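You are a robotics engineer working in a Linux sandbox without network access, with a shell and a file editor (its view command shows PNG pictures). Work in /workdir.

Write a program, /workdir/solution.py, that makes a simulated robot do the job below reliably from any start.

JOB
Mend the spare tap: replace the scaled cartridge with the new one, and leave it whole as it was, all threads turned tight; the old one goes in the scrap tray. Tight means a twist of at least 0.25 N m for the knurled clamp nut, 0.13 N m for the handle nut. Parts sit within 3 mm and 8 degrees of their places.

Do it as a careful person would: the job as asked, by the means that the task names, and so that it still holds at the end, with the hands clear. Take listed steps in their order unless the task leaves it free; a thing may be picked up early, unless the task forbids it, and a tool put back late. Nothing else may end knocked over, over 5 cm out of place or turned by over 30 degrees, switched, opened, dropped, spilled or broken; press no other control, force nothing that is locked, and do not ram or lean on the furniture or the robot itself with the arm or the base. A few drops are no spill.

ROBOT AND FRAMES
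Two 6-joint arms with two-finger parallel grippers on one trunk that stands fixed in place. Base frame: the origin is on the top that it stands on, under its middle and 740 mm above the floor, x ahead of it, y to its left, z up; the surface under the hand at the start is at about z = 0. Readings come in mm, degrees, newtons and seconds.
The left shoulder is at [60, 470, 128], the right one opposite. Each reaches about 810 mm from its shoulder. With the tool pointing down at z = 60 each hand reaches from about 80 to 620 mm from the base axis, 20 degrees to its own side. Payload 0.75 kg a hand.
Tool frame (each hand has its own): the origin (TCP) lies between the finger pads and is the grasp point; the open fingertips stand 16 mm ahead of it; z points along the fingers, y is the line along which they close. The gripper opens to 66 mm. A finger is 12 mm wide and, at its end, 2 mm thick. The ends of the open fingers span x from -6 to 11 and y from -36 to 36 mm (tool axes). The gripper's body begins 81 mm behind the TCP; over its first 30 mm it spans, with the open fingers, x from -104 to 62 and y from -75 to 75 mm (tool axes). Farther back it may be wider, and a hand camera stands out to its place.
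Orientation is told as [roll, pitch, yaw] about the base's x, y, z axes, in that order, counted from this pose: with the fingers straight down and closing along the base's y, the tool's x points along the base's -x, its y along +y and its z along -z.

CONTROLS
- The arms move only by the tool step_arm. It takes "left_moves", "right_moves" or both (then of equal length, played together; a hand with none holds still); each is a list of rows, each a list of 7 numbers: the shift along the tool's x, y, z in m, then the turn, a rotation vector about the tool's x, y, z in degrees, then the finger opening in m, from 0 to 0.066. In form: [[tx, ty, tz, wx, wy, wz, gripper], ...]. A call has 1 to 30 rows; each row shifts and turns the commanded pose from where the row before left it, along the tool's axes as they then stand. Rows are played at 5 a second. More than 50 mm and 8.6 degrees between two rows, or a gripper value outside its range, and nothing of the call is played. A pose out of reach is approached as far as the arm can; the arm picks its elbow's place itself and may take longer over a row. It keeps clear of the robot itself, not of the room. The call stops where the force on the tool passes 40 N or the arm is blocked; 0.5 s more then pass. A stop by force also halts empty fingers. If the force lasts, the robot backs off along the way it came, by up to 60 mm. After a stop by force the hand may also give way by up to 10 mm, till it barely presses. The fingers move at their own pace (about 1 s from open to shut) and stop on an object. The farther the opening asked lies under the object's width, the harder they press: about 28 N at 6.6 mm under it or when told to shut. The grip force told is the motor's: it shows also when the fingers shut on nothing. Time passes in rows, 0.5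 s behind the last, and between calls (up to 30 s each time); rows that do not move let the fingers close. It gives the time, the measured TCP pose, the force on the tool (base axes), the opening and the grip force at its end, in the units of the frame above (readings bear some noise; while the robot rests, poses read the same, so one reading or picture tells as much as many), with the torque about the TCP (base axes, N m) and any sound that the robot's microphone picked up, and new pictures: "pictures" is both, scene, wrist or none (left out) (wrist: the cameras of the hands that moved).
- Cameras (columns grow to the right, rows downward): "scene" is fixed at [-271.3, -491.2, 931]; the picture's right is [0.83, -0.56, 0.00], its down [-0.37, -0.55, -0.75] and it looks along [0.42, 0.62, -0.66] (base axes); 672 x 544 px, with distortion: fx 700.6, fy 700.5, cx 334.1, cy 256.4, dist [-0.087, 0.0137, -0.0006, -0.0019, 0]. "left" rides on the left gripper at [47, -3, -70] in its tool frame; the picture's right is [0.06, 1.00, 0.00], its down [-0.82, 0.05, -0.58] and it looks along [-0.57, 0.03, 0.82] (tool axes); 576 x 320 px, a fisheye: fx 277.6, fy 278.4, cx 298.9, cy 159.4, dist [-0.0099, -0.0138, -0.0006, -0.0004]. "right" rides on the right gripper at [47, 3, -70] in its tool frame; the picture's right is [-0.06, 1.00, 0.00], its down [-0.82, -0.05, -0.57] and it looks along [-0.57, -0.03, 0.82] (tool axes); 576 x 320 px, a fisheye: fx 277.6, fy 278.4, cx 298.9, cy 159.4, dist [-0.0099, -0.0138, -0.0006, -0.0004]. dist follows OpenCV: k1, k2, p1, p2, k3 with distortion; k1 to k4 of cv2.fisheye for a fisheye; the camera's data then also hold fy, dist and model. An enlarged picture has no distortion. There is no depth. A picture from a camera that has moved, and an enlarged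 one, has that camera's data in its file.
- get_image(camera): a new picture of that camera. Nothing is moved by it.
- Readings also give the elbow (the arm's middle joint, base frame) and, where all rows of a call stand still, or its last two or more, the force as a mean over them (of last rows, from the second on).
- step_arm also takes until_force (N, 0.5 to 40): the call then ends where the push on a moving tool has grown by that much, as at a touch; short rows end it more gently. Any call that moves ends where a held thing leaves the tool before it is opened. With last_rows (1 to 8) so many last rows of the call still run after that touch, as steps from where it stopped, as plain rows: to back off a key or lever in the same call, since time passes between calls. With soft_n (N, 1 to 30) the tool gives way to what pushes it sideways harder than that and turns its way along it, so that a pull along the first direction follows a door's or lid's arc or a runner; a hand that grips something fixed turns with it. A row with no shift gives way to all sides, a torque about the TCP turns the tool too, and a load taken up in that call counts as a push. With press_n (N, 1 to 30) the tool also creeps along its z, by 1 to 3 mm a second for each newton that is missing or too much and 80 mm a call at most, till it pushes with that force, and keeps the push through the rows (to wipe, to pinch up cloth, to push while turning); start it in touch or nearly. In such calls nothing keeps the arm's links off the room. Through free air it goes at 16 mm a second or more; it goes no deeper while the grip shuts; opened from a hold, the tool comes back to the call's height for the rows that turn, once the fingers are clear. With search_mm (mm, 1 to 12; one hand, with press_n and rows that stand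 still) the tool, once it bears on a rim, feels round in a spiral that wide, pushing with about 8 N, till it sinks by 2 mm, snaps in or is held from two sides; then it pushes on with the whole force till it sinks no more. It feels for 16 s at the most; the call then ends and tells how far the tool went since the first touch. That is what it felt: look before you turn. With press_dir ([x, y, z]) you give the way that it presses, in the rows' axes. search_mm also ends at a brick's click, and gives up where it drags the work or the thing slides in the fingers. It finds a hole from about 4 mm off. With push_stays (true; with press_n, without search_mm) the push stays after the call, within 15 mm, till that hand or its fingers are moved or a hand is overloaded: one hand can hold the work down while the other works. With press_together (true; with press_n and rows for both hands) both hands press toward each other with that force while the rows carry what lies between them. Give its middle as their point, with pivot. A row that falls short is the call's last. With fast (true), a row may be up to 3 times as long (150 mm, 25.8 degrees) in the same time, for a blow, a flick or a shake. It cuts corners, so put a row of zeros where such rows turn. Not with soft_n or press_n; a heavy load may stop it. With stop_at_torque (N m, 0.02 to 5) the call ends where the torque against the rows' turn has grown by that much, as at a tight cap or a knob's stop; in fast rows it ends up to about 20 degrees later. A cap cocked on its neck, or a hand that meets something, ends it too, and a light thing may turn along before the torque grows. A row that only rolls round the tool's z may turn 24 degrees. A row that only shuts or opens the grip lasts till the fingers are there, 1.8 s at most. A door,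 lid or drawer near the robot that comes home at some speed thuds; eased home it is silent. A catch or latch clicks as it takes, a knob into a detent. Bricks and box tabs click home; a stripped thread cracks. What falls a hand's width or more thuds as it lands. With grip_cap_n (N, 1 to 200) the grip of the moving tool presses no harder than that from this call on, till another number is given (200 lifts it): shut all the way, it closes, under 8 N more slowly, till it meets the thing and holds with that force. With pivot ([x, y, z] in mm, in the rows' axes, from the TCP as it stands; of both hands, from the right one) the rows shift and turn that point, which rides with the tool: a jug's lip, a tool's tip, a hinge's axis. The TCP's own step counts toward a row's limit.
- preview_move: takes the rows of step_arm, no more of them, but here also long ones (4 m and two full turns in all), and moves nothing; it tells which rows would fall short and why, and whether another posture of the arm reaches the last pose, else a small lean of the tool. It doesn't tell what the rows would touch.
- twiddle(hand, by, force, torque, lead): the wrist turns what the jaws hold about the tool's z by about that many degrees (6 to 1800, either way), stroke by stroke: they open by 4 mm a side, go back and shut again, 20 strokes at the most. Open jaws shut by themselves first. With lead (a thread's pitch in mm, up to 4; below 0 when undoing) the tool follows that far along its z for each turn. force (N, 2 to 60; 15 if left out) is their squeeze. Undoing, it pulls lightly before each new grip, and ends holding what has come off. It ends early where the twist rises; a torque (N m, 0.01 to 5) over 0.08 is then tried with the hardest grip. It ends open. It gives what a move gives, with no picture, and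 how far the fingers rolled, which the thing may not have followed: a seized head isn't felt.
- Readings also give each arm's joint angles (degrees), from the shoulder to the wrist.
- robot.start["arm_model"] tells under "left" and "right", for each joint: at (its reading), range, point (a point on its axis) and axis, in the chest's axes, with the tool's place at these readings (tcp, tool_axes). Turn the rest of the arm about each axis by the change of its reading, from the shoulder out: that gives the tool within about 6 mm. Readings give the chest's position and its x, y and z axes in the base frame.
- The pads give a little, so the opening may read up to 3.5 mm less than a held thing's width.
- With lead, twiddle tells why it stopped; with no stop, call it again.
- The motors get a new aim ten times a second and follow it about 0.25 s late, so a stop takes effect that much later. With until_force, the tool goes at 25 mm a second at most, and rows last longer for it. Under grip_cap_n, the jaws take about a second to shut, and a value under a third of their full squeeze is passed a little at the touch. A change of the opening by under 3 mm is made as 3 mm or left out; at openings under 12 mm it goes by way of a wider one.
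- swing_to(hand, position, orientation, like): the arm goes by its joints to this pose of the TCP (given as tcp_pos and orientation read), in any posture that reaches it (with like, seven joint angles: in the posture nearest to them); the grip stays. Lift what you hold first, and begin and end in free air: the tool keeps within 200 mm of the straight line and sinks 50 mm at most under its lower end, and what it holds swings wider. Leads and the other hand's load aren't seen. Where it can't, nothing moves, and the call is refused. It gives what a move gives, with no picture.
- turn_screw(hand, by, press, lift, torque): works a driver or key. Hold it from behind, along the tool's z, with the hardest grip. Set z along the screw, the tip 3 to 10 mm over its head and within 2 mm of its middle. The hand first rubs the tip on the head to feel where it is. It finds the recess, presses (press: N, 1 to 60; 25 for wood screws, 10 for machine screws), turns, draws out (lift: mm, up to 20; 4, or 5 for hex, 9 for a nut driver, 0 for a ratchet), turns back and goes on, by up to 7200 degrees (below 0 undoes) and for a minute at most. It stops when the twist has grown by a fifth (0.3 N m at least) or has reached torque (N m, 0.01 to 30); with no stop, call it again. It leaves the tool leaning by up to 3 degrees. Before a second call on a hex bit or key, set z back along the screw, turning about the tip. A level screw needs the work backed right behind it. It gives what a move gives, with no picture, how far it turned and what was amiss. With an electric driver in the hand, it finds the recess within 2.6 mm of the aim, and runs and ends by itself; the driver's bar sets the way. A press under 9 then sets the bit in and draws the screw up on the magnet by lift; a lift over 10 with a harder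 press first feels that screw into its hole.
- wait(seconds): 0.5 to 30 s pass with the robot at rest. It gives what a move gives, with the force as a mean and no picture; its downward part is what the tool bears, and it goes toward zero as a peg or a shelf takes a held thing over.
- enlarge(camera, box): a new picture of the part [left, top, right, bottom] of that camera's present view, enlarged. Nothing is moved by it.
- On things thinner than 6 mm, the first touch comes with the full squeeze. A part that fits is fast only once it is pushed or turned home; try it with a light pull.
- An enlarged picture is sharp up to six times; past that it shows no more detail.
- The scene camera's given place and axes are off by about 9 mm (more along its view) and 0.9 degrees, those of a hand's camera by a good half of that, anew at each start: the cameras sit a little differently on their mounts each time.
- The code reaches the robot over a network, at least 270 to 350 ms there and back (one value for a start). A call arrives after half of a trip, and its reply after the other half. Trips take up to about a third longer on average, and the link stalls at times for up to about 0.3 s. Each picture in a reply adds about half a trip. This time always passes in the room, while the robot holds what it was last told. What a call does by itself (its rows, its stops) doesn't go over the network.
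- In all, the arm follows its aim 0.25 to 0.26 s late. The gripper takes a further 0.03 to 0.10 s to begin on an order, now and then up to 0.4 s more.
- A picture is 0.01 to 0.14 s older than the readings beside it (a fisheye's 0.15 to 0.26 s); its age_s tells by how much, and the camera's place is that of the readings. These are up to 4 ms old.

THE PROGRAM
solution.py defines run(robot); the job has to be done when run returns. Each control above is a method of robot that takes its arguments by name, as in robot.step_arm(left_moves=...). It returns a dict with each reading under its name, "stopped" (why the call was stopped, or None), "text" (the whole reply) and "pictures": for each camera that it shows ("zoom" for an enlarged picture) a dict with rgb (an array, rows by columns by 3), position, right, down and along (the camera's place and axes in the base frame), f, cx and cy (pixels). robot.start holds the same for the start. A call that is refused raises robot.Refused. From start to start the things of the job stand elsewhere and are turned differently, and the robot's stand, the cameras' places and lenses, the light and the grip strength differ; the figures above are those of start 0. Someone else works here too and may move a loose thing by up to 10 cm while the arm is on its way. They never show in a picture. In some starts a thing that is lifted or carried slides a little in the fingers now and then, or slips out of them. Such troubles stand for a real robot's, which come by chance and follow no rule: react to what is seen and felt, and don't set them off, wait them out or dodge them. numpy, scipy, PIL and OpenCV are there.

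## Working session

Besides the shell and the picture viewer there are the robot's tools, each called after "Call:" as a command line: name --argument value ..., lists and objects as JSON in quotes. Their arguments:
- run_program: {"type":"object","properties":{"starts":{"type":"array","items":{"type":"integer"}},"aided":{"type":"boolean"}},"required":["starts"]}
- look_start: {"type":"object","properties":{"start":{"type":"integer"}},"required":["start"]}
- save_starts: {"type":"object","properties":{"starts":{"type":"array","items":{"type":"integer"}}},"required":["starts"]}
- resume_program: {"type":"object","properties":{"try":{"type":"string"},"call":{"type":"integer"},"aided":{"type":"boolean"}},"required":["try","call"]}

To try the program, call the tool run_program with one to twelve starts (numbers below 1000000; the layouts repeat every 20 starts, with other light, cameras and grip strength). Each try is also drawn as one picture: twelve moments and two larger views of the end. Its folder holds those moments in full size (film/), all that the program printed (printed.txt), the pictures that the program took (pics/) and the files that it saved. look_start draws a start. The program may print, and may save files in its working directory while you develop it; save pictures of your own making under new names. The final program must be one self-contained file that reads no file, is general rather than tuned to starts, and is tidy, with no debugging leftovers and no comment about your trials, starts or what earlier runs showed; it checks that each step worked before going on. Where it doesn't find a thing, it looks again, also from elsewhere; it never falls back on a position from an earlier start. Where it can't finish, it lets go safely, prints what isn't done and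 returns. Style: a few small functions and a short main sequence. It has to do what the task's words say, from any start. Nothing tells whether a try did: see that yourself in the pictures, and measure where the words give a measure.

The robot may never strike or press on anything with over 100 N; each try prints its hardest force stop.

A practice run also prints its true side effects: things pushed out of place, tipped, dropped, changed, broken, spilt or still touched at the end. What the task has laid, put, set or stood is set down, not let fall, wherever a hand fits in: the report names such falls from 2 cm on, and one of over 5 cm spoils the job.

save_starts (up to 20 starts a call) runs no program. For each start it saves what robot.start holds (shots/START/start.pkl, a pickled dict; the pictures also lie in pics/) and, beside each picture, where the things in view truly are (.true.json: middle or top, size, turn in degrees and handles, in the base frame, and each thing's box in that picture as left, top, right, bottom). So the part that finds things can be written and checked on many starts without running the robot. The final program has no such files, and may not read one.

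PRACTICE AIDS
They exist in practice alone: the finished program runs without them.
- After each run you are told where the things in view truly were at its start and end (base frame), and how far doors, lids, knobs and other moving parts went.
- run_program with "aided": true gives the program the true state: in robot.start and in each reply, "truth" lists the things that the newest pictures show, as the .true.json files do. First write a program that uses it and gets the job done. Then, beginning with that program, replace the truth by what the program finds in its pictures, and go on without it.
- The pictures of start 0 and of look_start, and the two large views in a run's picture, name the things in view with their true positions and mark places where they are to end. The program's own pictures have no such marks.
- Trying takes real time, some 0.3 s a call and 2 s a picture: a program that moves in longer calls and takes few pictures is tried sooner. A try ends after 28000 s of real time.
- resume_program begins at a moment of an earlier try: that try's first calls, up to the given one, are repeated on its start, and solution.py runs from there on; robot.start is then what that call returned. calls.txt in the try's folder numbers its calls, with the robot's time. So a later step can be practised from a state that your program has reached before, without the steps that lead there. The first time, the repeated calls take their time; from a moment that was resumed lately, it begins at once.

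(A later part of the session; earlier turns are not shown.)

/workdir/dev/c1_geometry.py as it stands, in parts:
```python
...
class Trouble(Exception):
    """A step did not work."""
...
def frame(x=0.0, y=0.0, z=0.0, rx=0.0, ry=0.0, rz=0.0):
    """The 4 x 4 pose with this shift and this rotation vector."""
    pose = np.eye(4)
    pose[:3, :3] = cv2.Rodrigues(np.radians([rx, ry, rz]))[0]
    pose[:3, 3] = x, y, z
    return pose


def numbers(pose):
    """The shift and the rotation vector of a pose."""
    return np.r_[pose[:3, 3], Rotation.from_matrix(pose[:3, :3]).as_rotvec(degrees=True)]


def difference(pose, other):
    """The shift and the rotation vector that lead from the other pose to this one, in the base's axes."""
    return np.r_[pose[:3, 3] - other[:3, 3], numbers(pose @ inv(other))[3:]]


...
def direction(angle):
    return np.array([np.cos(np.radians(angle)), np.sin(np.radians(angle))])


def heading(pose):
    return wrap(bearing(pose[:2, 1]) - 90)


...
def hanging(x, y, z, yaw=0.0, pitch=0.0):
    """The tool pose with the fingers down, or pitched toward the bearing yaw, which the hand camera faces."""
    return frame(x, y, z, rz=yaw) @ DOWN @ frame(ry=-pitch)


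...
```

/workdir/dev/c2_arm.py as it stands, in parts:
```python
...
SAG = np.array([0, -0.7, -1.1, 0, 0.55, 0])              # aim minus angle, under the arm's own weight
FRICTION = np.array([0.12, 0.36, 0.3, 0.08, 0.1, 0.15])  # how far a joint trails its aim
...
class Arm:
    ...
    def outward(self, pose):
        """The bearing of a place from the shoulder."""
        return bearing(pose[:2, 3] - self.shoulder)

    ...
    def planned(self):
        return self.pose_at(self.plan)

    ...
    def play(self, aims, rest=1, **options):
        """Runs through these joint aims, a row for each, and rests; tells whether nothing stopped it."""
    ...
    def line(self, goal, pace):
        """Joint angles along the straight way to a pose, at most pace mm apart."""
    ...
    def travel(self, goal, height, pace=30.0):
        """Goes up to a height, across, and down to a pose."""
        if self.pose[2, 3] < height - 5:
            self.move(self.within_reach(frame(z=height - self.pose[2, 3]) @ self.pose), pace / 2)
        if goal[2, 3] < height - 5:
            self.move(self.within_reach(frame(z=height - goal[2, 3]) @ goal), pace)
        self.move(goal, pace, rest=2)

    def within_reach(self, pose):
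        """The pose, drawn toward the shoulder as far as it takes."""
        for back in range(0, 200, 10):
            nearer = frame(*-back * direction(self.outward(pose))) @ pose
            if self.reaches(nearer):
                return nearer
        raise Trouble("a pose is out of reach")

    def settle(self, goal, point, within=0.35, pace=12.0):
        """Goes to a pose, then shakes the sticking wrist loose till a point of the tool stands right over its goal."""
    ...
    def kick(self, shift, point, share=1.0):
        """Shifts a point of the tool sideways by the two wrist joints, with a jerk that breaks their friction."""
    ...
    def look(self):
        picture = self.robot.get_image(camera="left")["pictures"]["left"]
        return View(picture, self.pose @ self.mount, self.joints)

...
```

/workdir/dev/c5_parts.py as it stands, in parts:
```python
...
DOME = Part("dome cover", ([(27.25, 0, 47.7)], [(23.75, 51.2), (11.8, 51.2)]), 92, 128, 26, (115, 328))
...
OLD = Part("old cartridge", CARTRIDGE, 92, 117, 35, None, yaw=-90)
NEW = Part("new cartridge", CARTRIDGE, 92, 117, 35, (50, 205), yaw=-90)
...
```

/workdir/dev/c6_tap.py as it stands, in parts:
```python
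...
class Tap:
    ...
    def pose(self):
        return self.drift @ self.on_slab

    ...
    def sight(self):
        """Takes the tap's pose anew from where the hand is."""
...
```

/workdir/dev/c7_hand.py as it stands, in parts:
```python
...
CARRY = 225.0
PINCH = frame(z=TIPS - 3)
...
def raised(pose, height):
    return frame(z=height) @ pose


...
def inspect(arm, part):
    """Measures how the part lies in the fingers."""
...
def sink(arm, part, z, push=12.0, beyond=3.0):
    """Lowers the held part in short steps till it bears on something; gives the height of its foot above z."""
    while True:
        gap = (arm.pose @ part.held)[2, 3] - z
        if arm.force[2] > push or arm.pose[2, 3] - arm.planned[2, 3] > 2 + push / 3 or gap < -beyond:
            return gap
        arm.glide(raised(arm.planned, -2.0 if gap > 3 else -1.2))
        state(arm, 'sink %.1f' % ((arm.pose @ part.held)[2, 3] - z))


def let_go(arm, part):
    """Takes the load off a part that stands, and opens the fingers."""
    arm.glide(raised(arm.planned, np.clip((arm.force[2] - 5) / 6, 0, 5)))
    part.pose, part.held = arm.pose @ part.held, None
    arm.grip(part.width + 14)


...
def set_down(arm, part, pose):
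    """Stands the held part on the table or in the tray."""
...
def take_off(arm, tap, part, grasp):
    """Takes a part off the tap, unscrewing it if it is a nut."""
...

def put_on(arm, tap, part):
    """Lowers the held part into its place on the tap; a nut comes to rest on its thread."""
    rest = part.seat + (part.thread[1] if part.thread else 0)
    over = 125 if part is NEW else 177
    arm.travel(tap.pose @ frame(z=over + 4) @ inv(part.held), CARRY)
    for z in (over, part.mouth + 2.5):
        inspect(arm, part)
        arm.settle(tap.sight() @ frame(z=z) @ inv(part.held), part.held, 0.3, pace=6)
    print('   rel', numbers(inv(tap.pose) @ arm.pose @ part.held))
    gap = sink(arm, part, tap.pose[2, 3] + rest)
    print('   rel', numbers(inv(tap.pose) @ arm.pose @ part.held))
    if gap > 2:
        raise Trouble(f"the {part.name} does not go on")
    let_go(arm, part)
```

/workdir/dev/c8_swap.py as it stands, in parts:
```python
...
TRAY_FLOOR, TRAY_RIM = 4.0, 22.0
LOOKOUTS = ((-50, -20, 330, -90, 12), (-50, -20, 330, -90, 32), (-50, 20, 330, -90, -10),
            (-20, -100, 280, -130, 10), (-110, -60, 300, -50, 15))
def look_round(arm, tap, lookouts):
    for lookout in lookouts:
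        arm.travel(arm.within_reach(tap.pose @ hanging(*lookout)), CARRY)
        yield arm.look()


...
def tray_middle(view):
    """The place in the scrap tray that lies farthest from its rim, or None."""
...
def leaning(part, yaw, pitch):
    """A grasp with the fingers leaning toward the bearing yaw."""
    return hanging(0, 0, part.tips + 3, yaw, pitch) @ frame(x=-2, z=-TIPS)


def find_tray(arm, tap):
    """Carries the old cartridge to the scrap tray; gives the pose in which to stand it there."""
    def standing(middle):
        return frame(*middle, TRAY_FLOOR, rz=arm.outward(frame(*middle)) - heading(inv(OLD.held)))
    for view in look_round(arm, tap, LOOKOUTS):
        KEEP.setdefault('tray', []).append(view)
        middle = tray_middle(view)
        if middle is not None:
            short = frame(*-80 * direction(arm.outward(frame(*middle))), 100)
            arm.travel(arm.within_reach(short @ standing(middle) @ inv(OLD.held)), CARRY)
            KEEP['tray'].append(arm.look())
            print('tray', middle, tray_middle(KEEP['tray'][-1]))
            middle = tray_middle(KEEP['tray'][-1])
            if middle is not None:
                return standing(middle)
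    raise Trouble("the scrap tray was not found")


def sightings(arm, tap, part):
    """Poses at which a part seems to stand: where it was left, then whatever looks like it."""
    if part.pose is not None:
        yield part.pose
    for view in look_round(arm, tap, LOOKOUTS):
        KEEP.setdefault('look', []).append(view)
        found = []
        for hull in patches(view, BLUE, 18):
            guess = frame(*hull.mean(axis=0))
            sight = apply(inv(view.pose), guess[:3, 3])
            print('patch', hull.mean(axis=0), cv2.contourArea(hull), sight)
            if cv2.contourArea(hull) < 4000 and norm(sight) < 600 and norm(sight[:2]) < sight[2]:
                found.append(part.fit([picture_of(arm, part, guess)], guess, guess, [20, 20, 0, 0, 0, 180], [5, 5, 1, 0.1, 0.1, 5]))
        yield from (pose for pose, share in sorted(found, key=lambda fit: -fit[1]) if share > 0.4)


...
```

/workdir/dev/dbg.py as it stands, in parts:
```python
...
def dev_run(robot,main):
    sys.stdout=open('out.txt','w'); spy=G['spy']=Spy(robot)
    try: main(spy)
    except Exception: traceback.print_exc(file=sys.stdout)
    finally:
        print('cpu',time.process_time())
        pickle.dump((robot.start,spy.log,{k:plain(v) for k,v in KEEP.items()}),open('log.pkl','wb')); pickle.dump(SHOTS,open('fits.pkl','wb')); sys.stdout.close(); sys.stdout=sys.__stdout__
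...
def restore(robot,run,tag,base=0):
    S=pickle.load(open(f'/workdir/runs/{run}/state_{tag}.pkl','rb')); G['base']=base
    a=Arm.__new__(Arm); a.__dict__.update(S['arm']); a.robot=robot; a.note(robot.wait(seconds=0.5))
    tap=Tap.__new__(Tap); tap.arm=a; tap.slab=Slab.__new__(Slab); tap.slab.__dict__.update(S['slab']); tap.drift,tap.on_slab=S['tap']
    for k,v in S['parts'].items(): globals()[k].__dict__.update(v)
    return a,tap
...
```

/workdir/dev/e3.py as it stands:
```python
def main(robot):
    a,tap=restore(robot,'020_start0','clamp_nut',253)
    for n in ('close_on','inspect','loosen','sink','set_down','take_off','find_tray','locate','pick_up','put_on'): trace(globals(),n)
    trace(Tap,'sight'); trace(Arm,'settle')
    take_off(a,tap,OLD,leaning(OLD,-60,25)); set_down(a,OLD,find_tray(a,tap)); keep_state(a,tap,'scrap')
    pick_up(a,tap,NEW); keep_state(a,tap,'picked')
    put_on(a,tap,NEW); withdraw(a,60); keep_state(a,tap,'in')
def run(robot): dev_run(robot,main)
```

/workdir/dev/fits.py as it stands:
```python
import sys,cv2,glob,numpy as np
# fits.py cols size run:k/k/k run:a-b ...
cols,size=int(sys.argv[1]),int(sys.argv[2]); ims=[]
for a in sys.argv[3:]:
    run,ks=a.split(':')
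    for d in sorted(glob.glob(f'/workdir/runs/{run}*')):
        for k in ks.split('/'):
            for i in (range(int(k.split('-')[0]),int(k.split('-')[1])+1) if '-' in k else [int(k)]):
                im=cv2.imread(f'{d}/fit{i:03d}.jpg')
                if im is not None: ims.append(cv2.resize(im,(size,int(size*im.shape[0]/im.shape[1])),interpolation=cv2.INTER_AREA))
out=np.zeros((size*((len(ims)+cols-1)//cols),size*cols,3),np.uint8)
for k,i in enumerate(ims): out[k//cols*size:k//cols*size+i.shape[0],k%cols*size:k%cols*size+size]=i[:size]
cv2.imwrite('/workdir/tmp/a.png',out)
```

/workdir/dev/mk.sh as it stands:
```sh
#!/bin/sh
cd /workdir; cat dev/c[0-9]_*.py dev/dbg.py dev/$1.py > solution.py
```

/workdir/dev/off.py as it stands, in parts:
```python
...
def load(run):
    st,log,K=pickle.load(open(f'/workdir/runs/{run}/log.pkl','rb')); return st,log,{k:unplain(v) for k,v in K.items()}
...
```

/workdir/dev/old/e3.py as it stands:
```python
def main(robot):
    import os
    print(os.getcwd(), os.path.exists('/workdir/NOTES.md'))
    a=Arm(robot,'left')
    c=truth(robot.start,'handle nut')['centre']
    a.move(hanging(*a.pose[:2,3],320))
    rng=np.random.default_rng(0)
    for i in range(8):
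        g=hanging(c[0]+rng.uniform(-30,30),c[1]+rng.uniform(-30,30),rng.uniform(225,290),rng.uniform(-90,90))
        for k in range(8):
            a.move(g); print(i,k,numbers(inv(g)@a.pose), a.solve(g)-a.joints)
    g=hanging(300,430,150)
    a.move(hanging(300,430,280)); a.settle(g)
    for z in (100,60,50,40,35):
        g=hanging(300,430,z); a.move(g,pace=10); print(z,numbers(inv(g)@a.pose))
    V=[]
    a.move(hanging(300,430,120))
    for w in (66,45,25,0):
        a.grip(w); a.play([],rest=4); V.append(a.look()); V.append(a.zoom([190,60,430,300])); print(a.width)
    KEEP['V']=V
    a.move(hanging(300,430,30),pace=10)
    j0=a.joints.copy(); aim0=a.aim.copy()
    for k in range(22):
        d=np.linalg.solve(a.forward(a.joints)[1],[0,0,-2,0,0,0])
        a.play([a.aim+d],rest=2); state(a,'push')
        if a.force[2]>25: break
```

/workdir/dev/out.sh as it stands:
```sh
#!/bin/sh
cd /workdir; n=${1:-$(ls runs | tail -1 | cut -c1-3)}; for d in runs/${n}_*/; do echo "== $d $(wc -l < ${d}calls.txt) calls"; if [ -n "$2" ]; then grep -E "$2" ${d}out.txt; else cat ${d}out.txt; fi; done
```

```bash
cd /workdir; cat > tmp/t4.py <<'E'
import numpy as np
np.set_printoptions(precision=2, suppress=True, linewidth=160)
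for run in ('020_start0','020_start7'):
    D=np.load(f'tmp/{run}.npy'); d=np.diff(D[:,:12],axis=0); small=(abs(D[1:,18:24]).max(1)<2.5)&(D[1:,24]>=1)&(D[:-1,24]>=1)
    print(run,small.sum())
    for j in range(6):
        x,y=d[small,j],d[small,6+j]; k=(x@y)/(x@x)
        print(j,'kp %.2f Nm/deg'%k,'res %.2f'%(y-k*x).std(),'x std %.2f'%x.std(),'corr %.2f'%np.corrcoef(x,y)[0,1])
D=np.load('tmp/020_start7.npy')
for r in D[95:154]: print(r[:5],r[6:11],r[18:23],r[24:])
E
python3 tmp/t4.py
```

```text
020_start0 99
0 kp -0.02 Nm/deg res 0.22 x std 0.12 corr -0.01
1 kp 1.37 Nm/deg res 0.73 x std 0.38 corr 0.59
2 kp 2.54 Nm/deg res 0.90 x std 0.24 corr 0.57
3 kp 0.08 Nm/deg res 0.13 x std 0.14 corr 0.09
4 kp 0.78 Nm/deg res 0.63 x std 0.20 corr 0.24
5 kp 0.06 Nm/deg res 0.03 x std 0.25 corr 0.43
020_start7 68
0 kp 0.14 Nm/deg res 0.30 x std 0.09 corr 0.04
1 kp 1.27 Nm/deg res 0.96 x std 0.32 corr 0.38
2 kp 3.22 Nm/deg res 0.78 x std 0.28 corr 0.75
3 kp -0.02 Nm/deg res 0.15 x std 0.11 corr -0.02
4 kp -0.11 Nm/deg res 0.56 x std 0.21 corr -0.04
5 kp 0.05 Nm/deg res 0.03 x std 0.20 corr 0.33
[ 0.03 -1.65 -0.78 -0.2   0.13] [-0.17 -0.13  0.16 -0.02  0.33] [-0.02 -0.09 -0.01  0.06  0.02] [2. 2.]
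[ 0.04 -1.67 -0.93 -0.2   0.3 ] [-0.03 -0.54  0.51  0.02  0.8 ] [-0.01 -0.03 -0.06  0.    0.09] [1. 2.]
[ 0.04 -1.71 -1.   -0.2   0.42] [-0.29 -0.09  0.81 -0.11  0.79] [-0.    0.01 -0.13  0.    0.12] [1. 2.]
[ 0.06 -1.69 -1.09 -0.2   0.49] [-0.05 -2.42 -0.82 -0.01  0.81] [-0.02 -0.06 -0.11  0.    0.17] [1. 2.]
[ 0.1  -1.87 -0.65 -0.2  -0.08] [-0.05 -1.69 -1.11 -0.    0.24] [ -0.02  -0.62 -10.16  -0.01  11.01] [ 1. 11.]
[-0.18 -1.46 -0.21  0.21 -0.22] [-0.33  0.11  1.86 -0.24  1.16] [-40.71 -17.36  20.64   0.12  -3.75] [ 1. 15.]
[ 0.02 -0.38  0.04  0.   -0.61] [ 0.2   0.44  0.53  0.02 -0.04] [  0.35  10.34  22.61  -0.08 -33.1 ] [2. 8.]
[ 0.09 -0.38  0.17 -0.14 -0.74] [0.39 0.98 1.07 0.13 0.09] [ 0.55  1.52  4.52 -1.14 -8.33] [1. 4.]
[ 0.13 -0.33 -0.01 -0.12 -0.49] [-0.16  0.69  0.68 -0.08 -0.01] [-0.04  0.35  0.31 -0.02 -0.66] [1. 2.]
[ 0.14 -0.53  0.07 -0.15 -0.47] [ 0.07  0.77  0.71  0.   -0.03] [-0.01  0.48  0.05  0.02 -0.44] [1. 2.]
[ 0.16 -0.4   0.06 -0.17 -0.6 ] [-0.16  0.65  0.61 -0.12 -0.05] [-0.02  0.03  0.08  0.01 -0.12] [1. 2.]
[ 0.16 -0.34  0.12 -0.17 -0.71] [ 0.04  2.39  1.65 -0.02 -0.19] [-0.    0.11  0.03 -0.01 -0.14] [1. 2.]
[ 0.15 -0.31  0.06 -0.12 -0.6 ] [ 0.09  2.72  1.89  0.02 -0.19] [ 0.01 -0.03  0.05 -0.05 -0.12] [1. 2.]
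[ 0.18 -0.28 -0.2  -0.02 -0.17] [-0.14  0.9   0.9  -0.13  0.07] [-0.03 -0.02  0.26 -0.1  -0.43] [2. 2.]
[ 0.12 -1.61 -0.62 -0.04 -0.19] [ 0.05 -1.36 -0.77  0.05  0.26] [ 0.06 -2.75 -1.65  0.18  5.24] [1. 4.]
[ 0.18 -1.55 -0.5  -0.05 -0.37] [ 0.07 -1.43 -0.85 -0.07  0.25] [-0.06 -0.06 -0.11  0.    0.18] [2. 2.]
[ 0.07 -1.46 -0.95  0.01  0.11] [-0.01 -0.79 -0.38 -0.04  0.39] [  0.12 -12.2  -23.24   0.3   35.5 ] [ 1. 13.]
[ 0.19 -0.33 -0.93 -0.08  0.32] [ 0.1  -0.96 -2.65  0.04 -1.42] [ 40.32  18.93 -23.38  -0.03   5.65] [ 1. 16.]
[-0.03 -0.51  0.18 -0.09 -0.43] [-0.3   0.8   0.98 -0.04  0.18] [-0.25  1.37  7.64  0.57 -7.9 ] [2. 4.]
[-0.16 -0.44 -0.06  0.06 -0.14] [-0.01  0.87  0.96  0.05  0.13] [-0.11  1.76  7.17 -0.04 -8.94] [1. 5.]
[-0.06 -1.13 -0.68 -0.07 -0.06] [-0.   -1.03 -1.36 -0.   -0.56] [-0.21 -0.04  0.03  0.27  0.17] [1. 2.]
[ 0.16 -1.34 -0.59 -0.21 -0.08] [-0.32 -1.02 -1.41 -0.08 -0.37] [ 0.02 -0.05 -0.2  -0.02  0.11] [1. 2.]
[ 0.16 -1.33 -0.52 -0.35 -0.13] [ 0.08  0.04 -0.15  0.12 -0.03] [ 0.   -0.01 -0.07  0.14  0.05] [2. 2.]
[ 0.19 -1.37 -0.42 -0.35 -0.28] [ 0.28 -1.25 -1.81  0.14 -0.57] [-0.03 -0.04 -0.41  0.    0.46] [1. 2.]
[ 0.19 -1.42 -0.5  -0.38 -0.29] [-0.15 -1.59 -1.77 -0.06 -0.31] [-0.01 -0.01 -0.09  0.03  0.24] [1. 2.]
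[ 0.21 -1.48 -0.41 -0.38 -0.31] [ 0.4  -1.24 -1.04  0.21 -0.  ] [-0.02  0.   -0.26  0.    0.26] [1. 2.]
[ 0.08 -1.75 -0.92 -0.02  0.19] [-0.15 -1.51 -0.59 -0.03  0.53] [  0.19  -1.81 -13.77  -0.36  15.8 ] [ 1. 16.]
[-0.09 -0.64 -0.81  0.06  0.06] [ 0.04 -0.5  -2.39  0.02 -1.36] [-53.98  -8.57  10.03   0.62  -2.13] [ 1. 15.]
[ 0.14 -0.49 -0.05 -0.01 -0.32] [0.26 1.05 1.24 0.06 0.21] [  0.15   7.46  20.69  -0.46 -28.14] [2. 8.]
[ 0.1  -0.26 -0.22  0.09 -0.07] [-0.05  0.73  0.61 -0.06 -0.05] [ 0.42  2.4   2.47 -0.46 -4.54] [1. 4.]
[ 0.1  -0.53 -0.14  0.1  -0.07] [ 0.05  1.04  0.98 -0.01  0.06] [-0.    0.48  0.19 -0.01 -0.57] [1. 2.]
[ 0.09 -0.41 -0.23  0.1  -0.11] [-0.28  0.55  0.5  -0.17 -0.07] [ 0.01  0.01  0.18 -0.01 -0.18] [1. 2.]
[ 0.11 -0.47 -0.16  0.1  -0.22] [-0.04  0.48  0.06 -0.05 -0.29] [-0.02  0.19  0.01  0.   -0.11] [1. 2.]
[ 0.11 -0.43 -0.03  0.1  -0.38] [ 0.4   2.04  1.27  0.07 -0.15] [ 0.    0.09 -0.04 -0.   -0.05] [1. 2.]
[ 0.09 -0.27 -0.05  0.09 -0.41] [ 0.23  3.48  2.22 -0.02 -0.23] [ 0.01 -0.02  0.11  0.   -0.19] [1. 2.]
[ 0.09 -0.29 -0.03  0.09 -0.42] [ 0.23  3.45  2.14 -0.04 -0.28] [ 0.    0.02 -0.02  0.    0.01] [1. 2.]
[ 0.09 -0.64 -0.31  0.09 -0.09] [ 0.14  0.16 -0.7   0.07 -0.36] [ 0.01  0.35  0.28  0.   -0.33] [2. 2.]
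[ 0.1  -1.72 -0.95  0.1   0.2 ] [-0.01 -1.5  -0.88 -0.01  0.25] [-0.02 -2.88 -2.55  0.03  6.13] [1. 5.]
[ 0.1  -1.72 -0.84  0.09  0.09] [ 0.09 -1.6  -0.95  0.05  0.22] [ 0.    0.   -0.11  0.    0.11] [2. 2.]
[ 0.1  -1.71 -0.97  0.05  0.21] [ 0.03 -1.43 -0.99 -0.04  0.24] [ -0.02  -7.87 -21.06   0.15  28.93] [ 1. 12.]
[ 0.17 -0.38 -0.95 -0.25  0.11] [ 0.47 -0.93 -2.74  0.12 -1.45] [53.98  7.17 -9.94 -0.22  1.08] [ 1. 16.]
[ 0.12 -0.07 -0.44 -0.23  0.04] [-0.27  0.98  1.2  -0.09  0.23] [-0.63  0.71  5.8   0.42 -6.39] [2. 4.]
[ 0.3  -0.32 -0.08 -0.18 -0.16] [ 0.16  1.    0.7   0.04 -0.12] [ 0.08  1.91  6.41 -0.05 -7.96] [1. 5.]
[ 0.25 -0.46 -0.03 -0.22 -0.07] [-0.01  0.27 -0.27 -0.07 -0.21] [ 0.04  0.14 -0.05  0.05  0.19] [0. 2.]
[ 0.28 -0.56 -0.21 -0.18 -0.12] [ 0.05  0.07 -1.18  0.08 -0.75] [-0.03  0.1   0.18 -0.12  0.25] [0. 2.]
[ 0.21 -1.27 -0.02 -0.16 -0.26] [0.16 0.41 1.58 0.16 0.78] [ 0.04 -0.01  0.14  0.1  -0.44] [1. 2.]
[ 0.09 -1.75  0.05 -0.19 -0.28] [-0.37 -0.26  1.54 -0.07  1.2 ] [-0.08 -0.09  0.12  0.05 -0.12] [1. 2.]
[ 0.12 -1.97 -0.07 -0.2  -0.23] [0.16 0.06 2.25 0.17 1.44] [-0.03 -0.25  0.18 -0.02 -0.07] [1. 2.]
[ 0.12 -1.83 -0.73 -0.2   0.03] [-0.15 -1.5  -0.61 -0.09  0.36] [ 0.03 -0.37  0.07 -0.02 -0.06] [1. 2.]
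[ 0.16 -1.72 -0.64 -0.2   0.1 ] [-0.31 -0.58  0.65 -0.11  0.84] [-0.04 -0.1  -0.1   0.   -0.16] [0. 2.]
[ 0.21 -0.96 -0.72 -0.4   0.06] [-0.03 -0.66 -1.3   0.02 -0.46] [-0.03 -0.04 -0.02  0.2   0.31] [1. 2.]
[ 0.33 -0.69 -0.72 -0.34 -0.08] [ 0.01 -0.86 -2.2  -0.11 -1.  ] [ 0.06  0.03 -0.08 -0.26  0.09] [1. 2.]
[ 0.28 -0.51 -0.69 -0.26 -0.23] [-0.27 -0.52 -2.14 -0.08 -1.42] [ 0.05  0.08 -0.02  0.08 -0.  ] [1. 2.]
[ 0.13 -0.5  -0.56 -0.21 -0.4 ] [-0.09  0.16 -1.27 -0.09 -1.14] [-0.09  0.17 -0.12 -0.08  0.04] [1. 2.]
[ 0.19 -0.53 -0.57 -0.27 -0.27] [ 0.27  0.69 -0.12  0.07 -0.54] [-0.06  0.03  0.01  0.06 -0.13] [2. 2.]
[ 0.18 -1.31 -0.76 -0.33  0.01] [-0.12 -0.91 -0.72 -0.01 -0.04] [ 0.01  0.02 -0.13  0.06  0.02] [1. 2.]
[ 0.17 -1.38 -0.88 -0.33  0.2 ] [ 0.12 -0.9  -0.57  0.09  0.15] [ 0.01  0.01 -0.05 -0.    0.04] [1. 2.]
[ 0.17 -1.39 -1.06 -0.33  0.39] [ 0.05 -1.67 -1.43  0.04 -0.06] [ 0.   -0.04 -0.01  0.    0.04] [1. 2.]
[ 0.15 -0.46 -0.19 -0.27 -0.16] [-0.08  1.61  0.48 -0.09 -0.4 ] [ 0.02 -0.03  0.24 -0.06 -0.34] [1. 2.]
```

```bash
cd /workdir; cat > dev/e4.py <<'E'
class Arm2(Arm):
    def anchor(self): self.plan=self.joints
    def glide(self, goal, pace=30.0, rest=1):
        lead, last, aims = self.aim - self.plan, self.plan, []
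        self.sense=np.zeros(6)
        for self.plan in self.line(goal, pace):
            moving = abs(self.plan - last) > 0.04
            self.sense = np.where(moving, np.sign(self.plan - last), self.sense)
            lead = np.where(moving, self.sag + self.friction * self.sense, lead)
            last = np.where(moving, self.plan, last)
            aims.append(self.plan + lead)
        if not self.play(aims, rest):
            raise Trouble(f"the arm was stopped ({self.reply['stopped']})")
    def move(self, goal, pace=30.0, rest=1):
        before=self.joints
        self.anchor(); self.glide(goal,pace,rest)
        lag=(self.plan-self.joints)*abs(self.sense)
        far=abs(self.plan-before).max()>15
        self.sag=self.sag+(0.8 if far else 0.5)*lag
        self.friction=np.clip(self.friction+(0.1 if far else 0.3)*lag*self.sense,0.3*FRICTION,2.5*FRICTION)
def main(robot):
    a,tap=restore(robot,RUN,TAG,0)
    for scheme in (0,1):
        if scheme: a.__class__=Arm2; a.sag=SAG.copy(); a.friction=FRICTION.copy()
        for k,(x,y,z,yaw) in enumerate([(0,0,205,90),(50,300,110,0),(0,0,205,-90),(0,-150,130,-60),(0,0,210,90),(0,0,215,0),(0,0,205,90),(0,0,205,-90)]):
            g=tap.pose@hanging(x,y,z,yaw); a.travel(raised(g,8),230); n=a.robot.n
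            a.settle(g,PINCH,0.3,pace=6); n=a.robot.n-n; out=[]
            for i in range(4):
                out.append(difference(a.pose@PINCH,g@PINCH)[:3]); a.glide(raised(a.planned,-1.5))
            d=difference(a.pose@PINCH,g@PINCH); out=np.array(out+[d[:3]])
            print(scheme,k,'calls',n,'lat',norm(out[:,:2],axis=1),'z',out[:,2],'tilt',d[3:], a.friction if scheme else '')
RUN,TAG='020_start7','dome_cover'
def run(robot): dev_run(robot,main)
E
sh dev/mk.sh e4
```

```text
(no output)
```

Call:
resume_program --try "020_start7" --call 161

```text
start 7: the program ran to its end; ended at 675 s after 219 calls; force stops 0; side effects: none; picture: runs/023_start7/film.png
truly, at the start (base frame, mm): new cartridge middle [264.0, -24.0, 41.0], turned 81.0 degrees; tap handle middle [320.0, 187.0, 154.0], turned -180.0 degrees; dome cover middle [320.0, 152.0, 117.0], turned 180.0 degrees; handle nut middle [320.0, 153.0, 174.0], turned -180.0 degrees; scrap top [428.0, -22.0, 4.0], turned -104.0 degrees; carbon cartridge middle [255.0, -332.0, 50.0], turned -90.0 degrees; sediment cartridge middle [355.0, -332.0, 50.0], turned -90.0 degrees; water filter base middle [320.0, -568.0, 34.0], turned -90.0 degrees; spare tap body middle [320.0, 193.0, 58.0], turned 180.0 degrees; mineral cartridge middle [455.0, -332.0, 50.0], turned -90.0 degrees; housing seal middle [455.0, -477.0, 19.0], turned -90.0 degrees; housing seal middle [455.0, -567.0, 19.0], turned -90.0 degrees; seal rest middle [455.0, -567.0, 8.0], turned -90.0 degrees; leaflet middle [595.0, 281.0, 133.0], turned -86.0 degrees; inlet elbow middle [275.0, -244.0, 18.0], turned -90.0 degrees; flow knob middle [375.0, -253.0, 13.0], turned -90.0 degrees
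truly, at the end (base frame, mm): new cartridge middle [264.0, -24.0, 41.0], turned 81.0 degrees; stop ring middle [320.0, 153.0, 132.0], turned -180.0 degrees; tap handle middle [416.0, 408.0, 9.0], turned 90.0 degrees; knurled clamp nut middle [320.0, 153.0, 116.0], turned -180.0 degrees; dome cover middle [434.0, 480.0, 25.0], turned 90.0 degrees; handle nut middle [313.0, 477.0, 9.0], turned -90.0 degrees; scaled cartridge middle [320.0, 155.0, 132.0], turned -180.0 degrees; scrap top [428.0, -22.0, 4.0], turned -104.0 degrees; spare tap body middle [320.0, 193.0, 58.0], turned 180.0 degrees; scrap tray middle [428.0, -22.0, 11.0], turned -104.0 degrees; carbon cartridge middle [255.0, -332.0, 50.0], turned -90.0 degrees; sediment cartridge middle [355.0, -332.0, 50.0], turned -90.0 degrees; leaflet middle [595.0, 281.0, 133.0], turned -86.0 degrees; water filter base middle [320.0, -568.0, 34.0], turned -90.0 degrees; mineral cartridge middle [455.0, -332.0, 50.0], turned -90.0 degrees; housing seal middle [455.0, -477.0, 19.0], turned -90.0 degrees
```

```bash
cd /workdir; sh dev/out.sh | cut -c1-190
```

```text
== runs/023_start7/ 380 calls
0 0 calls 3 lat [0.1  0.95 0.88 0.27 0.24] z [-0.92 -0.75 -1.35 -3.24 -4.52] tilt [0.05 0.09 0.32] 
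0 1 calls 4 lat [0.33 0.33 0.23 0.23 0.83] z [-0.44 -2.4  -2.47 -2.67 -3.39] tilt [-0.2  -0.2  -0.04] 
0 2 calls 6 lat [0.19 0.17 0.17 0.32 0.34] z [-0.34 -0.34 -0.34 -1.97 -2.28] tilt [-0.26 -0.   -0.08] 
0 3 calls 7 lat [0.36 0.78 0.58 0.65 1.07] z [-0.46 -3.95 -3.97 -6.37 -8.45] tilt [-0.01  0.19  0.06] 
0 4 calls 1 lat [0.15 0.47 0.67 0.81 0.35] z [-0.36 -1.59 -2.4  -3.83 -4.83] tilt [-0.24 -0.32  0.02] 
0 5 calls 3 lat [0.31 0.59 0.18 0.31 0.61] z [-0.52 -2.89 -3.32 -5.42 -6.39] tilt [ 0.23  0.12 -0.11] 
0 6 calls 1 lat [0.1  0.54 0.13 0.06 0.23] z [-0.23 -0.76 -3.33 -3.74 -4.96] tilt [ 0.05 -0.1   0.03] 
0 7 calls 15 lat [0.5  0.44 0.57 0.52 0.69] z [ 0.01 -2.04 -3.53 -4.24 -5.93] tilt [0.14 0.01 0.03] 
1 0 calls 12 lat [0.34 1.08 0.85 0.7  0.63] z [-0.24 -2.3  -3.66 -4.09 -5.2 ] tilt [-0.15 -0.21  0.04] [0.14 0.38 0.3  0.1  0.09 0.14]
1 1 calls 4 lat [0.26 0.17 0.22 0.88 0.76] z [-0.17 -1.36 -2.26 -4.08 -5.97] tilt [-0.1  -0.09  0.07] [0.12 0.47 0.5  0.18 0.18 0.1 ]
1 2 calls 6 lat [0.29 0.77 1.08 0.86 0.79] z [ 0.21 -1.96 -3.93 -4.46 -6.83] tilt [0.32 0.43 0.11] [0.14 0.44 0.41 0.12 0.08 0.04]
1 3 calls 11 lat [0.34 0.32 0.22 0.36 0.85] z [-0.52 -0.24 -1.84 -3.92 -6.22] tilt [ 0.27  0.13 -0.04] [0.09 0.9  0.4  0.09 0.14 0.06]
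1 4 calls 6 lat [0.15 0.29 0.79 0.38 0.41] z [-0.16 -0.07 -0.11 -2.7  -3.61] tilt [-0.25 -0.21 -0.09] [0.1  0.9  0.75 0.09 0.25 0.12]
1 5 calls 10 lat [0.34 0.51 0.32 0.51 0.47] z [ 0.8  -0.36 -1.94 -3.43 -3.77] tilt [-0.42 -0.43  0.06] [0.12 0.74 0.58 0.07 0.2  0.11]
1 6 calls 1 lat [0.25 0.66 0.44 0.5  0.47] z [ 0.01 -2.06 -3.19 -4.86 -6.19] tilt [-0.03 -0.21  0.14] [0.08 0.71 0.34 0.08 0.07 0.14]
1 7 calls 16 lat [0.5  0.85 1.31 1.12 0.91] z [-1.16 -2.36 -4.36 -4.27 -5.4 ] tilt [-0.14 -0.2   0.04] [0.2  0.76 0.24 0.16 0.09 0.16]
cpu 3.844287892
```

```bash
cd /workdir
python3 - <<'E'
s=open('dev/c7_hand.py').read()
s=s.replace("arm.pose[2, 3] - arm.planned[2, 3] > 2 + push / 3 or","arm.pose[2, 3] - arm.planned[2, 3] > 8 + push / 3 or")
a=s.index('def put_on')
s=s[:a]+'''def enter(arm, part, mouth):
    """Lowers the held part through the mouth of its guide, feeling round if it bears on the rim; tells whether it went in."""
    tries = 0
    for _ in range(80):
        miss = difference(arm.pose @ part.held, mouth)
        print('    enter', miss, arm.force, tries)
        if miss[2] < -2.5:
            return True
        if arm.force[2] > 9:
            tries += 1
            if tries > 14:
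                break
            arm.kick(0.45 * tries ** 0.5 * direction(137.5 * tries) - miss[:2], part.held)
        elif norm(miss[:2]) > 0.45 and not tries and miss[2] > -1:
            arm.kick(-miss[:2], part.held, 0.6)
        else:
            arm.glide(raised(arm.planned, -1.2))
    return False


def put_on(arm, tap, part):
    """Lowers the held part into its place on the tap; a nut comes to rest on its thread."""
    rest = part.seat + (part.thread[1] if part.thread else 0)
    over = 125 if part is NEW else 178
    arm.travel(tap.pose @ frame(z=over + 4) @ inv(part.held), CARRY)
    for z in (over, part.mouth + 3):
        inspect(arm, part)
        arm.settle(tap.sight() @ frame(z=z) @ inv(part.held), part.held, 0.6 if z == over else 0.35, pace=6)
    if not enter(arm, part, tap.pose @ frame(z=part.mouth)):
        raise Trouble(f"the {part.name} does not go on")
    gap = sink(arm, part, tap.pose[2, 3] + rest, 22 if part is DOME else 12)
    print('   rel', numbers(inv(tap.pose) @ arm.pose @ part.held))
    if gap > 2:
        raise Trouble(f"the {part.name} does not go on")
    let_go(arm, part)
'''
open('dev/c7_hand.py','w').write(s)
s=open('dev/c8_swap.py').read()
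a=s.index('def find_tray'); b=s.index('def sightings')
s=s[:a]+'''def find_tray(arm, tap):
    for view in look_round(arm, tap, LOOKOUTS):
        middle = tray_middle(view)
        if middle is not None:
            return frame(*middle, TRAY_FLOOR)
    raise Trouble("the scrap tray was not found")


def scrap(arm, tap):
    """Takes the old cartridge out and stands it in the scrap tray."""
    def standing(place):
        return place @ frame(rz=arm.outward(place) - heading(inv(OLD.held)))
    tray = find_tray(arm, tap)
    pitch = np.clip((norm(tray[:2, 3] - arm.shoulder) - 520) / 3.5, 20, 45)
    take_off(arm, tap, OLD, leaning(OLD, -60, pitch))
    for _ in range(3):
        short = frame(*-(3.5 * pitch - 10) * direction(arm.outward(tray)), 100)
        arm.travel(arm.within_reach(short @ standing(tray) @ inv(OLD.held)), CARRY)
        middle = tray_middle(arm.look())
        print('tray', tray[:2, 3], middle)
        if middle is not None:
            return set_down(arm, OLD, standing(frame(*middle, TRAY_FLOOR)))
        tray = find_tray(arm, tap)
    raise Trouble("the scrap tray was not found")


'''+s[b:]
open('dev/c8_swap.py','w').write(s)
E
sed -i 's/take_off(a,tap,OLD,leaning(OLD,-60,25)); set_down(a,OLD,find_tray(a,tap))/scrap(a,tap)/' dev/e3.py; sh dev/mk.sh e3
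```

```text
(no output)
```

Call:
resume_program --try "020_start0" --call 253

```text
start 0: the program ran to its end; ended at 762 s after 161 calls; force stops 0; side effects: tp new is still touched; picture: runs/024_start0/film.png
truly, at the start (base frame, mm): new cartridge middle [69.0, 69.0, 41.0], turned -1.0 degrees; tap handle middle [270.0, 237.0, 154.0], turned -180.0 degrees; dome cover middle [270.0, 202.0, 117.0], turned 180.0 degrees; handle nut middle [270.0, 203.0, 174.0], turned -180.0 degrees; scrap top [287.0, -13.0, 4.0], turned 125.0 degrees; water filter base middle [270.0, -518.0, 34.0], turned -90.0 degrees; housing seal middle [405.0, -427.0, 19.0], turned -90.0 degrees; housing seal middle [405.0, -517.0, 19.0], turned -90.0 degrees; sediment cartridge middle [305.0, -282.0, 50.0], turned -90.0 degrees; seal rest middle [405.0, -517.0, 8.0], turned -90.0 degrees; carbon cartridge middle [205.0, -282.0, 50.0], turned -90.0 degrees; mineral cartridge middle [405.0, -282.0, 50.0], turned -90.0 degrees; housing seal middle [405.0, -607.0, 19.0], turned -90.0 degrees; spare tap body middle [270.0, 243.0, 58.0], turned 180.0 degrees; leaflet middle [576.0, -517.0, 133.0], turned -90.0 degrees; flow knob middle [325.0, -203.0, 13.0], turned -90.0 degrees
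truly, at the end (base frame, mm): new cartridge middle [270.0, 205.0, 155.0], turned 179.0 degrees; stop ring middle [271.0, 458.0, 5.0], turned 90.0 degrees; tap handle middle [370.0, 458.0, 9.0], turned 91.0 degrees; knurled clamp nut middle [327.0, 526.0, 11.0], turned -93.0 degrees; dome cover middle [388.0, 529.0, 25.0], turned 90.0 degrees; handle nut middle [269.0, 528.0, 9.0], turned -90.0 degrees; scaled cartridge middle [286.0, -10.0, 45.0], turned 177.0 degrees; scrap top [288.0, -14.0, 4.0], turned 125.0 degrees; spare tap body middle [270.0, 243.0, 58.0], turned -180.0 degrees; scrap tray middle [288.0, -14.0, 11.0], turned 125.0 degrees; leaflet middle [524.0, 92.0, 133.0], turned -97.0 degrees; water filter base middle [270.0, -518.0, 34.0], turned -90.0 degrees; housing seal middle [405.0, -427.0, 19.0], turned -90.0 degrees; housing seal middle [405.0, -517.0, 19.0], turned -90.0 degrees; sediment cartridge middle [305.0, -282.0, 50.0], turned -90.0 degrees; seal rest middle [405.0, -517.0, 8.0], turned -90.0 degrees
```

```bash
cd /workdir; sh dev/out.sh | cut -c1-170; rm -f tmp/a.png;  python3 dev/fits.py 5 380 024:0-14 2>/dev/null
```

```text
== runs/024_start0/ 414 calls
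find_tray -> [298.43  -4.03   4.     0.     0.     0.  ] n 4 t 510
 sight -> [280.51 208.79  -0.53   0.37  -0.06   0.18] n 7 t 515
  settle [278.56 210.96 145.21  80.95 140.6  -13.77] [ 0.  0. 13.  0.  0.  0.] -> (0.23, 10) n 18 t 532
 close_on old cartridge [280.42 208.2   91.47   0.37  -0.06   0.18] [278.56 210.96 145.21  80.95 140.6  -13.77] -> None n 19 t 534
 loosen -> True n 25 t 542
take_off old cartridge [ -1.8    3.11  53.72  81.04 140.36 -14.29] -> None n 26 t 545
tray [298.43  -4.03] [299.1   -7.72]
   fit 0 old cartridge off [ 0.34  0.34 -1.04  0.05 -3.56 -0.05] share 0.55
 inspect old cartridge -> None n 33 t 556
 settle [297.8   -5.9   63.07  87.05 140.78 -12.5 ] [  12.91    0.3    51.53  -82.71 -143.14   11.87] -> (0.45, 5) n 39 t 566
sink 4.2 n 40 p [296.02  -3.85  61.23] tilt [  0.44 -16.19] yaw -63.2 F [ 0.7 -1.  -2.5] M [-0.14 -0.04  0.02] w 19.7 dz -0.53
sink 4.2 n 41 p [296.02  -3.85  61.23] tilt [  0.44 -16.19] yaw -63.2 F [ 0.2 -1.2 -1.2] M [-0.04  0.06  0.04] w 19.7 dz 1.47
sink 4.3 n 42 p [296.2   -4.35  61.35] tilt [  0.44 -16.39] yaw -63.3 F [ 2.6 -2.7  1.3] M [0.14 0.12 0.06] w 19.7 dz 3.59
sink 4.1 n 43 p [296.36  -5.06  61.19] tilt [  0.43 -16.69] yaw -63.2 F [ 1.7 -3.1  2. ] M [0.11 0.09 0.02] w 19.7 dz 5.42
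sink 3.2 n 44 p [296.43  -5.06  60.21] tilt [  0.42 -16.89] yaw -63.2 F [ 1.  -3.   2.6] M [0.14 0.11 0.  ] w 19.7 dz 6.44
sink 2.9 n 45 p [296.52  -5.26  59.91] tilt [  0.42 -16.89] yaw -63.2 F [ 0.2 -1.7  2.3] M [0.13 0.11 0.  ] w 19.7 dz 8.14
sink 1.3 n 46 p [296.3   -4.87  58.31] tilt [  0.42 -16.89] yaw -63.2 F [ 0.9 -2.4  3.1] M [0.13 0.11 0.  ] w 19.7 dz 7.74
sink 0.9 n 47 p [296.37  -5.07  57.93] tilt [  0.41 -17.09] yaw -63.2 F [ 1.2 -2.4  5.3] M [0.15 0.09 0.01] w 19.7 dz 8.57
sink 0.9 n 48 p [296.46  -5.47  57.94] tilt [  0.41 -17.19] yaw -63.3 F [ 1.1 -1.9  6.1] M [ 0.15  0.08 -0.03] w 19.7 dz 9.77
sink 0.6 n 49 p [296.54  -5.67  57.65] tilt [  0.41 -17.29] yaw -63.2 F [ 0.9 -0.7  5.6] M [0.1  0.13 0.02] w 19.7 dz 10.68
sink 0.6 n 50 p [296.63  -5.88  57.66] tilt [  0.41 -17.39] yaw -63.2 F [0.2 0.7 7.9] M [0.12 0.08 0.07] w 19.7 dz 11.89
 sink old cartridge 4.00 9 1.50 -> 0.63 n 50 t 580
set_down old cartridge [299.1   -7.72   4.     0.     0.    -3.42] -> None n 54 t 589
STATE scrap call 307
patch [  343.8 -1039.5] 7767.412057247944 [  57.6   577.54 1218.32]
patch [  471.09 -1050.23] 7151.330691533163 [ 184.2   588.93 1231.03]
patch [  229.23 -1050.28] 9148.26804879494 [ -57.37  581.   1222.01]
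patch [ 404.27 -710.6 ] 1330.8846609881148 [134.39 359.04 977.1 ]
patch [ 212.   -713.27] 357.91901756450534 [-57.77 354.5  971.88]
patch [ 544.06 -698.36] 877.637879088521 [274.61 355.43 973.27]
patch [ 546.02 -639.69] 178.4634540695697 [279.49 316.16 929.9 ]
patch [ 334.58 -192.07] 818.5342002403922 [ 90.63   9.11 590.61]
   fit 1 new cartridge off [-3.09 19.38 -0.02  0.   -0.   41.49] share 0.19
patch [ 238.81 -179.51] 41.08607055677567 [ -4.39  -2.47 577.73]
   fit 2 new cartridge off [-1.58 -4.18 -0.12  0.    0.    5.64] share 0.29
patch [86.85 78.79] 273.56906334660016 [-143.29 -180.63  380.82]
   fit 3 new cartridge off [ -3.24  -4.23  -0.05  -0.02   0.04 178.91] share 0.78
   fit 4 new cartridge off [ 3.65  1.64 -0.46  0.05 -0.01  5.54] share 0.45
 locate new cartridge -> [  79.92   72.96   -0.51    0.     -0.12 -175.55] n 63 t 605
  settle [ 85.49  78.04  51.74 149.84  58.11 -47.25] [ 0.  0. 13.  0.  0.  0.] -> (0.36, 14) n 79 t 627
 close_on new cartridge [  79.92   72.96   -0.51    0.     -0.12 -175.55] [ 85.49  78.04  51.74 149.84  58.11 -47.25] -> None n 80 t 629
  # 83 step_arm ['the left upper arm leant on something, up to 27 N']
    fit 5 new cartridge off [-0.12  0.5  -1.33 -3.69 -3.9  -5.58] share 0.56
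  inspect new cartridge -> None n 86 t 646
  settle [323.63 413.87  58.37   8.55 148.71  -2.02] [  21.3     0.55   47.34   40.36 -144.13  -11.06] -> (1.27, 3) n 90 t 653
sink 5.7 n 91 p [322.7  414.77  58.05] tilt [  0.25 -31.31] yaw -6.6 F [ 1.2 -1.   2.3] M [0.12 0.13 0.  ] w 19.7 dz 0.80
sink 3.6 n 92 p [323.23 415.02  55.94] tilt [  0.13 -31.4 ] yaw -6.4 F [0.1 0.7 3.8] M [0.05 0.16 0.03] w 19.7 dz 0.69
sink 1.7 n 93 p [323.68 414.37  54.02] tilt [  0.1  -31.39] yaw -6.5 F [ 0.6 -0.3  3.3] M [0.01 0.14 0.06] w 19.7 dz 0.77
sink 0.3 n 94 p [323.72 414.24  52.61] tilt [  0.07 -31.48] yaw -6.5 F [ 0.  -0.3  3.6] M [0.02 0.16 0.07] w 19.7 dz 0.56
sink -1.3 n 95 p [324.58 413.7   51.  ] tilt [  0.07 -31.48] yaw -6.8 F [ 0.3 -1.1  3.6] M [0.05 0.2  0.07] w 19.7 dz 0.15
sink -2.0 n 96 p [325.1  415.04  50.28] tilt [  0.31 -31.56] yaw -6.1 F [-0.1 -0.3  5.4] M [-0.01  0.13  0.1 ] w 19.7 dz 0.62
  sink new cartridge 0.84 9 1.50 -> -2.04 n 96 t 661
 set_down new cartridge [329.87 413.94   0.84   0.37   0.07 -37.76] -> None n 100 t 669
   fit 6 new cartridge off [ -1.43  -0.19  -0.12   0.02   0.11 -13.89] share 0.43
 locate new cartridge -> [330.54 415.81  -1.42   0.75  -0.3  -51.26] n 104 t 680
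  settle [ 330.03  415.34   49.57 -169.52  -59.59   -1.13] [ 0.  0. 13.  0.  0.  0.] -> (0.14, 15) n 121 t 705
 close_on new cartridge [330.54 415.81  -1.42   0.75  -0.3  -51.26] [ 330.03  415.34   49.57 -169.52  -59.59   -1.13] -> None n 122 t 707
pick_up new cartridge -> None n 123 t 709
STATE picked call 376
   fit 7 new cartridge off [-0.31  0.42 -0.75  0.17 -1.72 -0.14] share 0.50
 inspect new cartridge -> None n 127 t 717
 sight -> [280.4  207.65  -0.38  -0.01   0.03   0.09] n 128 t 717
 settle [ 280.03  207.63  174.88 -126.54 -126.42   -2.03] [ -1.45   0.32  50.24 126.65 126.33   2.08] 0.60 -> (0.22, 4) n 133 t 726
   fit 8 new cartridge off [-0.69  0.12  2.13  0.46  5.49 -0.06] share 0.44
 inspect new cartridge -> None n 134 t 726
 sight -> [279.91 207.85  -0.6    0.01   0.12   0.09] n 135 t 726
 settle [279.56 209.84 171.71 125.25 124.99  -3.55] [   1.43    0.13   52.33 -125.29 -124.82    3.44] 0.35 -> (0.52, 11) n 147 t 743
    enter [ 0.43  0.3   3.47 -0.46 -0.46 -0.13] [ 2.1 -1.3 -0.1] 0
    enter [ 0.24  0.21  3.45 -0.46 -0.36 -0.14] [ 0.5 -0.9 -1.6] 0
    enter [ 0.2   0.22  0.87 -0.56 -0.46 -0.25] [ 3.  -3.2  2.2] 0
    enter [ 0.66 -0.48  0.31 -0.76 -0.65 -0.25] [ 2.4 -1.   2.4] 0
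    enter [-0.39  1.1  -0.25 -0.36 -0.36 -0.26] [-1.9  1.  -0.8] 0
    enter [-0.11  0.44 -0.55 -0.55 -0.36 -0.27] [ 2.3 -1.6  1.8] 0
    enter [-0.02  0.42 -0.73 -0.56 -0.46 -0.27] [ 1.5 -1.6  1.9] 0
    enter [-0.11  0.34 -1.05 -0.55 -0.36 -0.27] [ 0.9 -1.6  1.7] 0
    enter [ 0.46 -0.17 -1.21 -0.66 -0.55 -0.27] [ 1.6 -2.   2.2] 0
    enter [ 0.54 -0.68 -1.29 -0.76 -0.65 -0.37] [ 0.8 -0.6  3. ] 0
    enter [ 1.03 -0.95 -1.99 -0.86 -0.65 -0.37] [ 0.7 -0.6  3.2] 0
    enter [ 0.62 -0.75 -3.08 -0.86 -0.64 -0.38] [ 1.5 -2.7  2.7] 0
sink 20.2 n 159 p [279.58 209.88 163.9 ] tilt [ 1.25 -4.72] yaw -90.5 F [1.  0.1 6.3] M [ 0.14  0.03 -0.04] w 19.7 dz 2.10
sink 20.2 n 160 p [279.78 209.88 163.82] tilt [ 1.35 -4.82] yaw -90.5 F [ 0.2 -0.4 11.4] M [0.14 0.06 0.  ] w 19.7 dz 4.02
sink 20.2 n 161 p [279.77 209.77 163.85] tilt [ 1.55 -5.03] yaw -90.5 F [ 0.   0.7 14. ] M [ 0.2   0.03 -0.03] w 19.7 dz 6.05
 sink new cartridge 91.40 12 -> 20.21 n 161 t 762
   rel [  1.14  -1.24 112.22  -1.27  -1.03  -0.38]
 put_on RAISES Trouble('the new cartridge does not go on') n 161
Traceback (most recent call last):
  File "solution.py", line 1060, in dev_run
    try: main(spy)
         ~~~~^^^^^
  File "solution.py", line 1086, in main
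    put_on(a,tap,NEW); withdraw(a,60); keep_state(a,tap,'in')
    ~~~~~~^^^^^^^^^^^
  File "solution.py", line 1035, in g
    try: r=f(*a,**k)
           ~^^^^^^^^
  File "solution.py", line 882, in put_on
    raise Trouble(f"the {part.name} does not go on")
<run_path>.Trouble: the new cartridge does not go on
cpu 8.068037017
```

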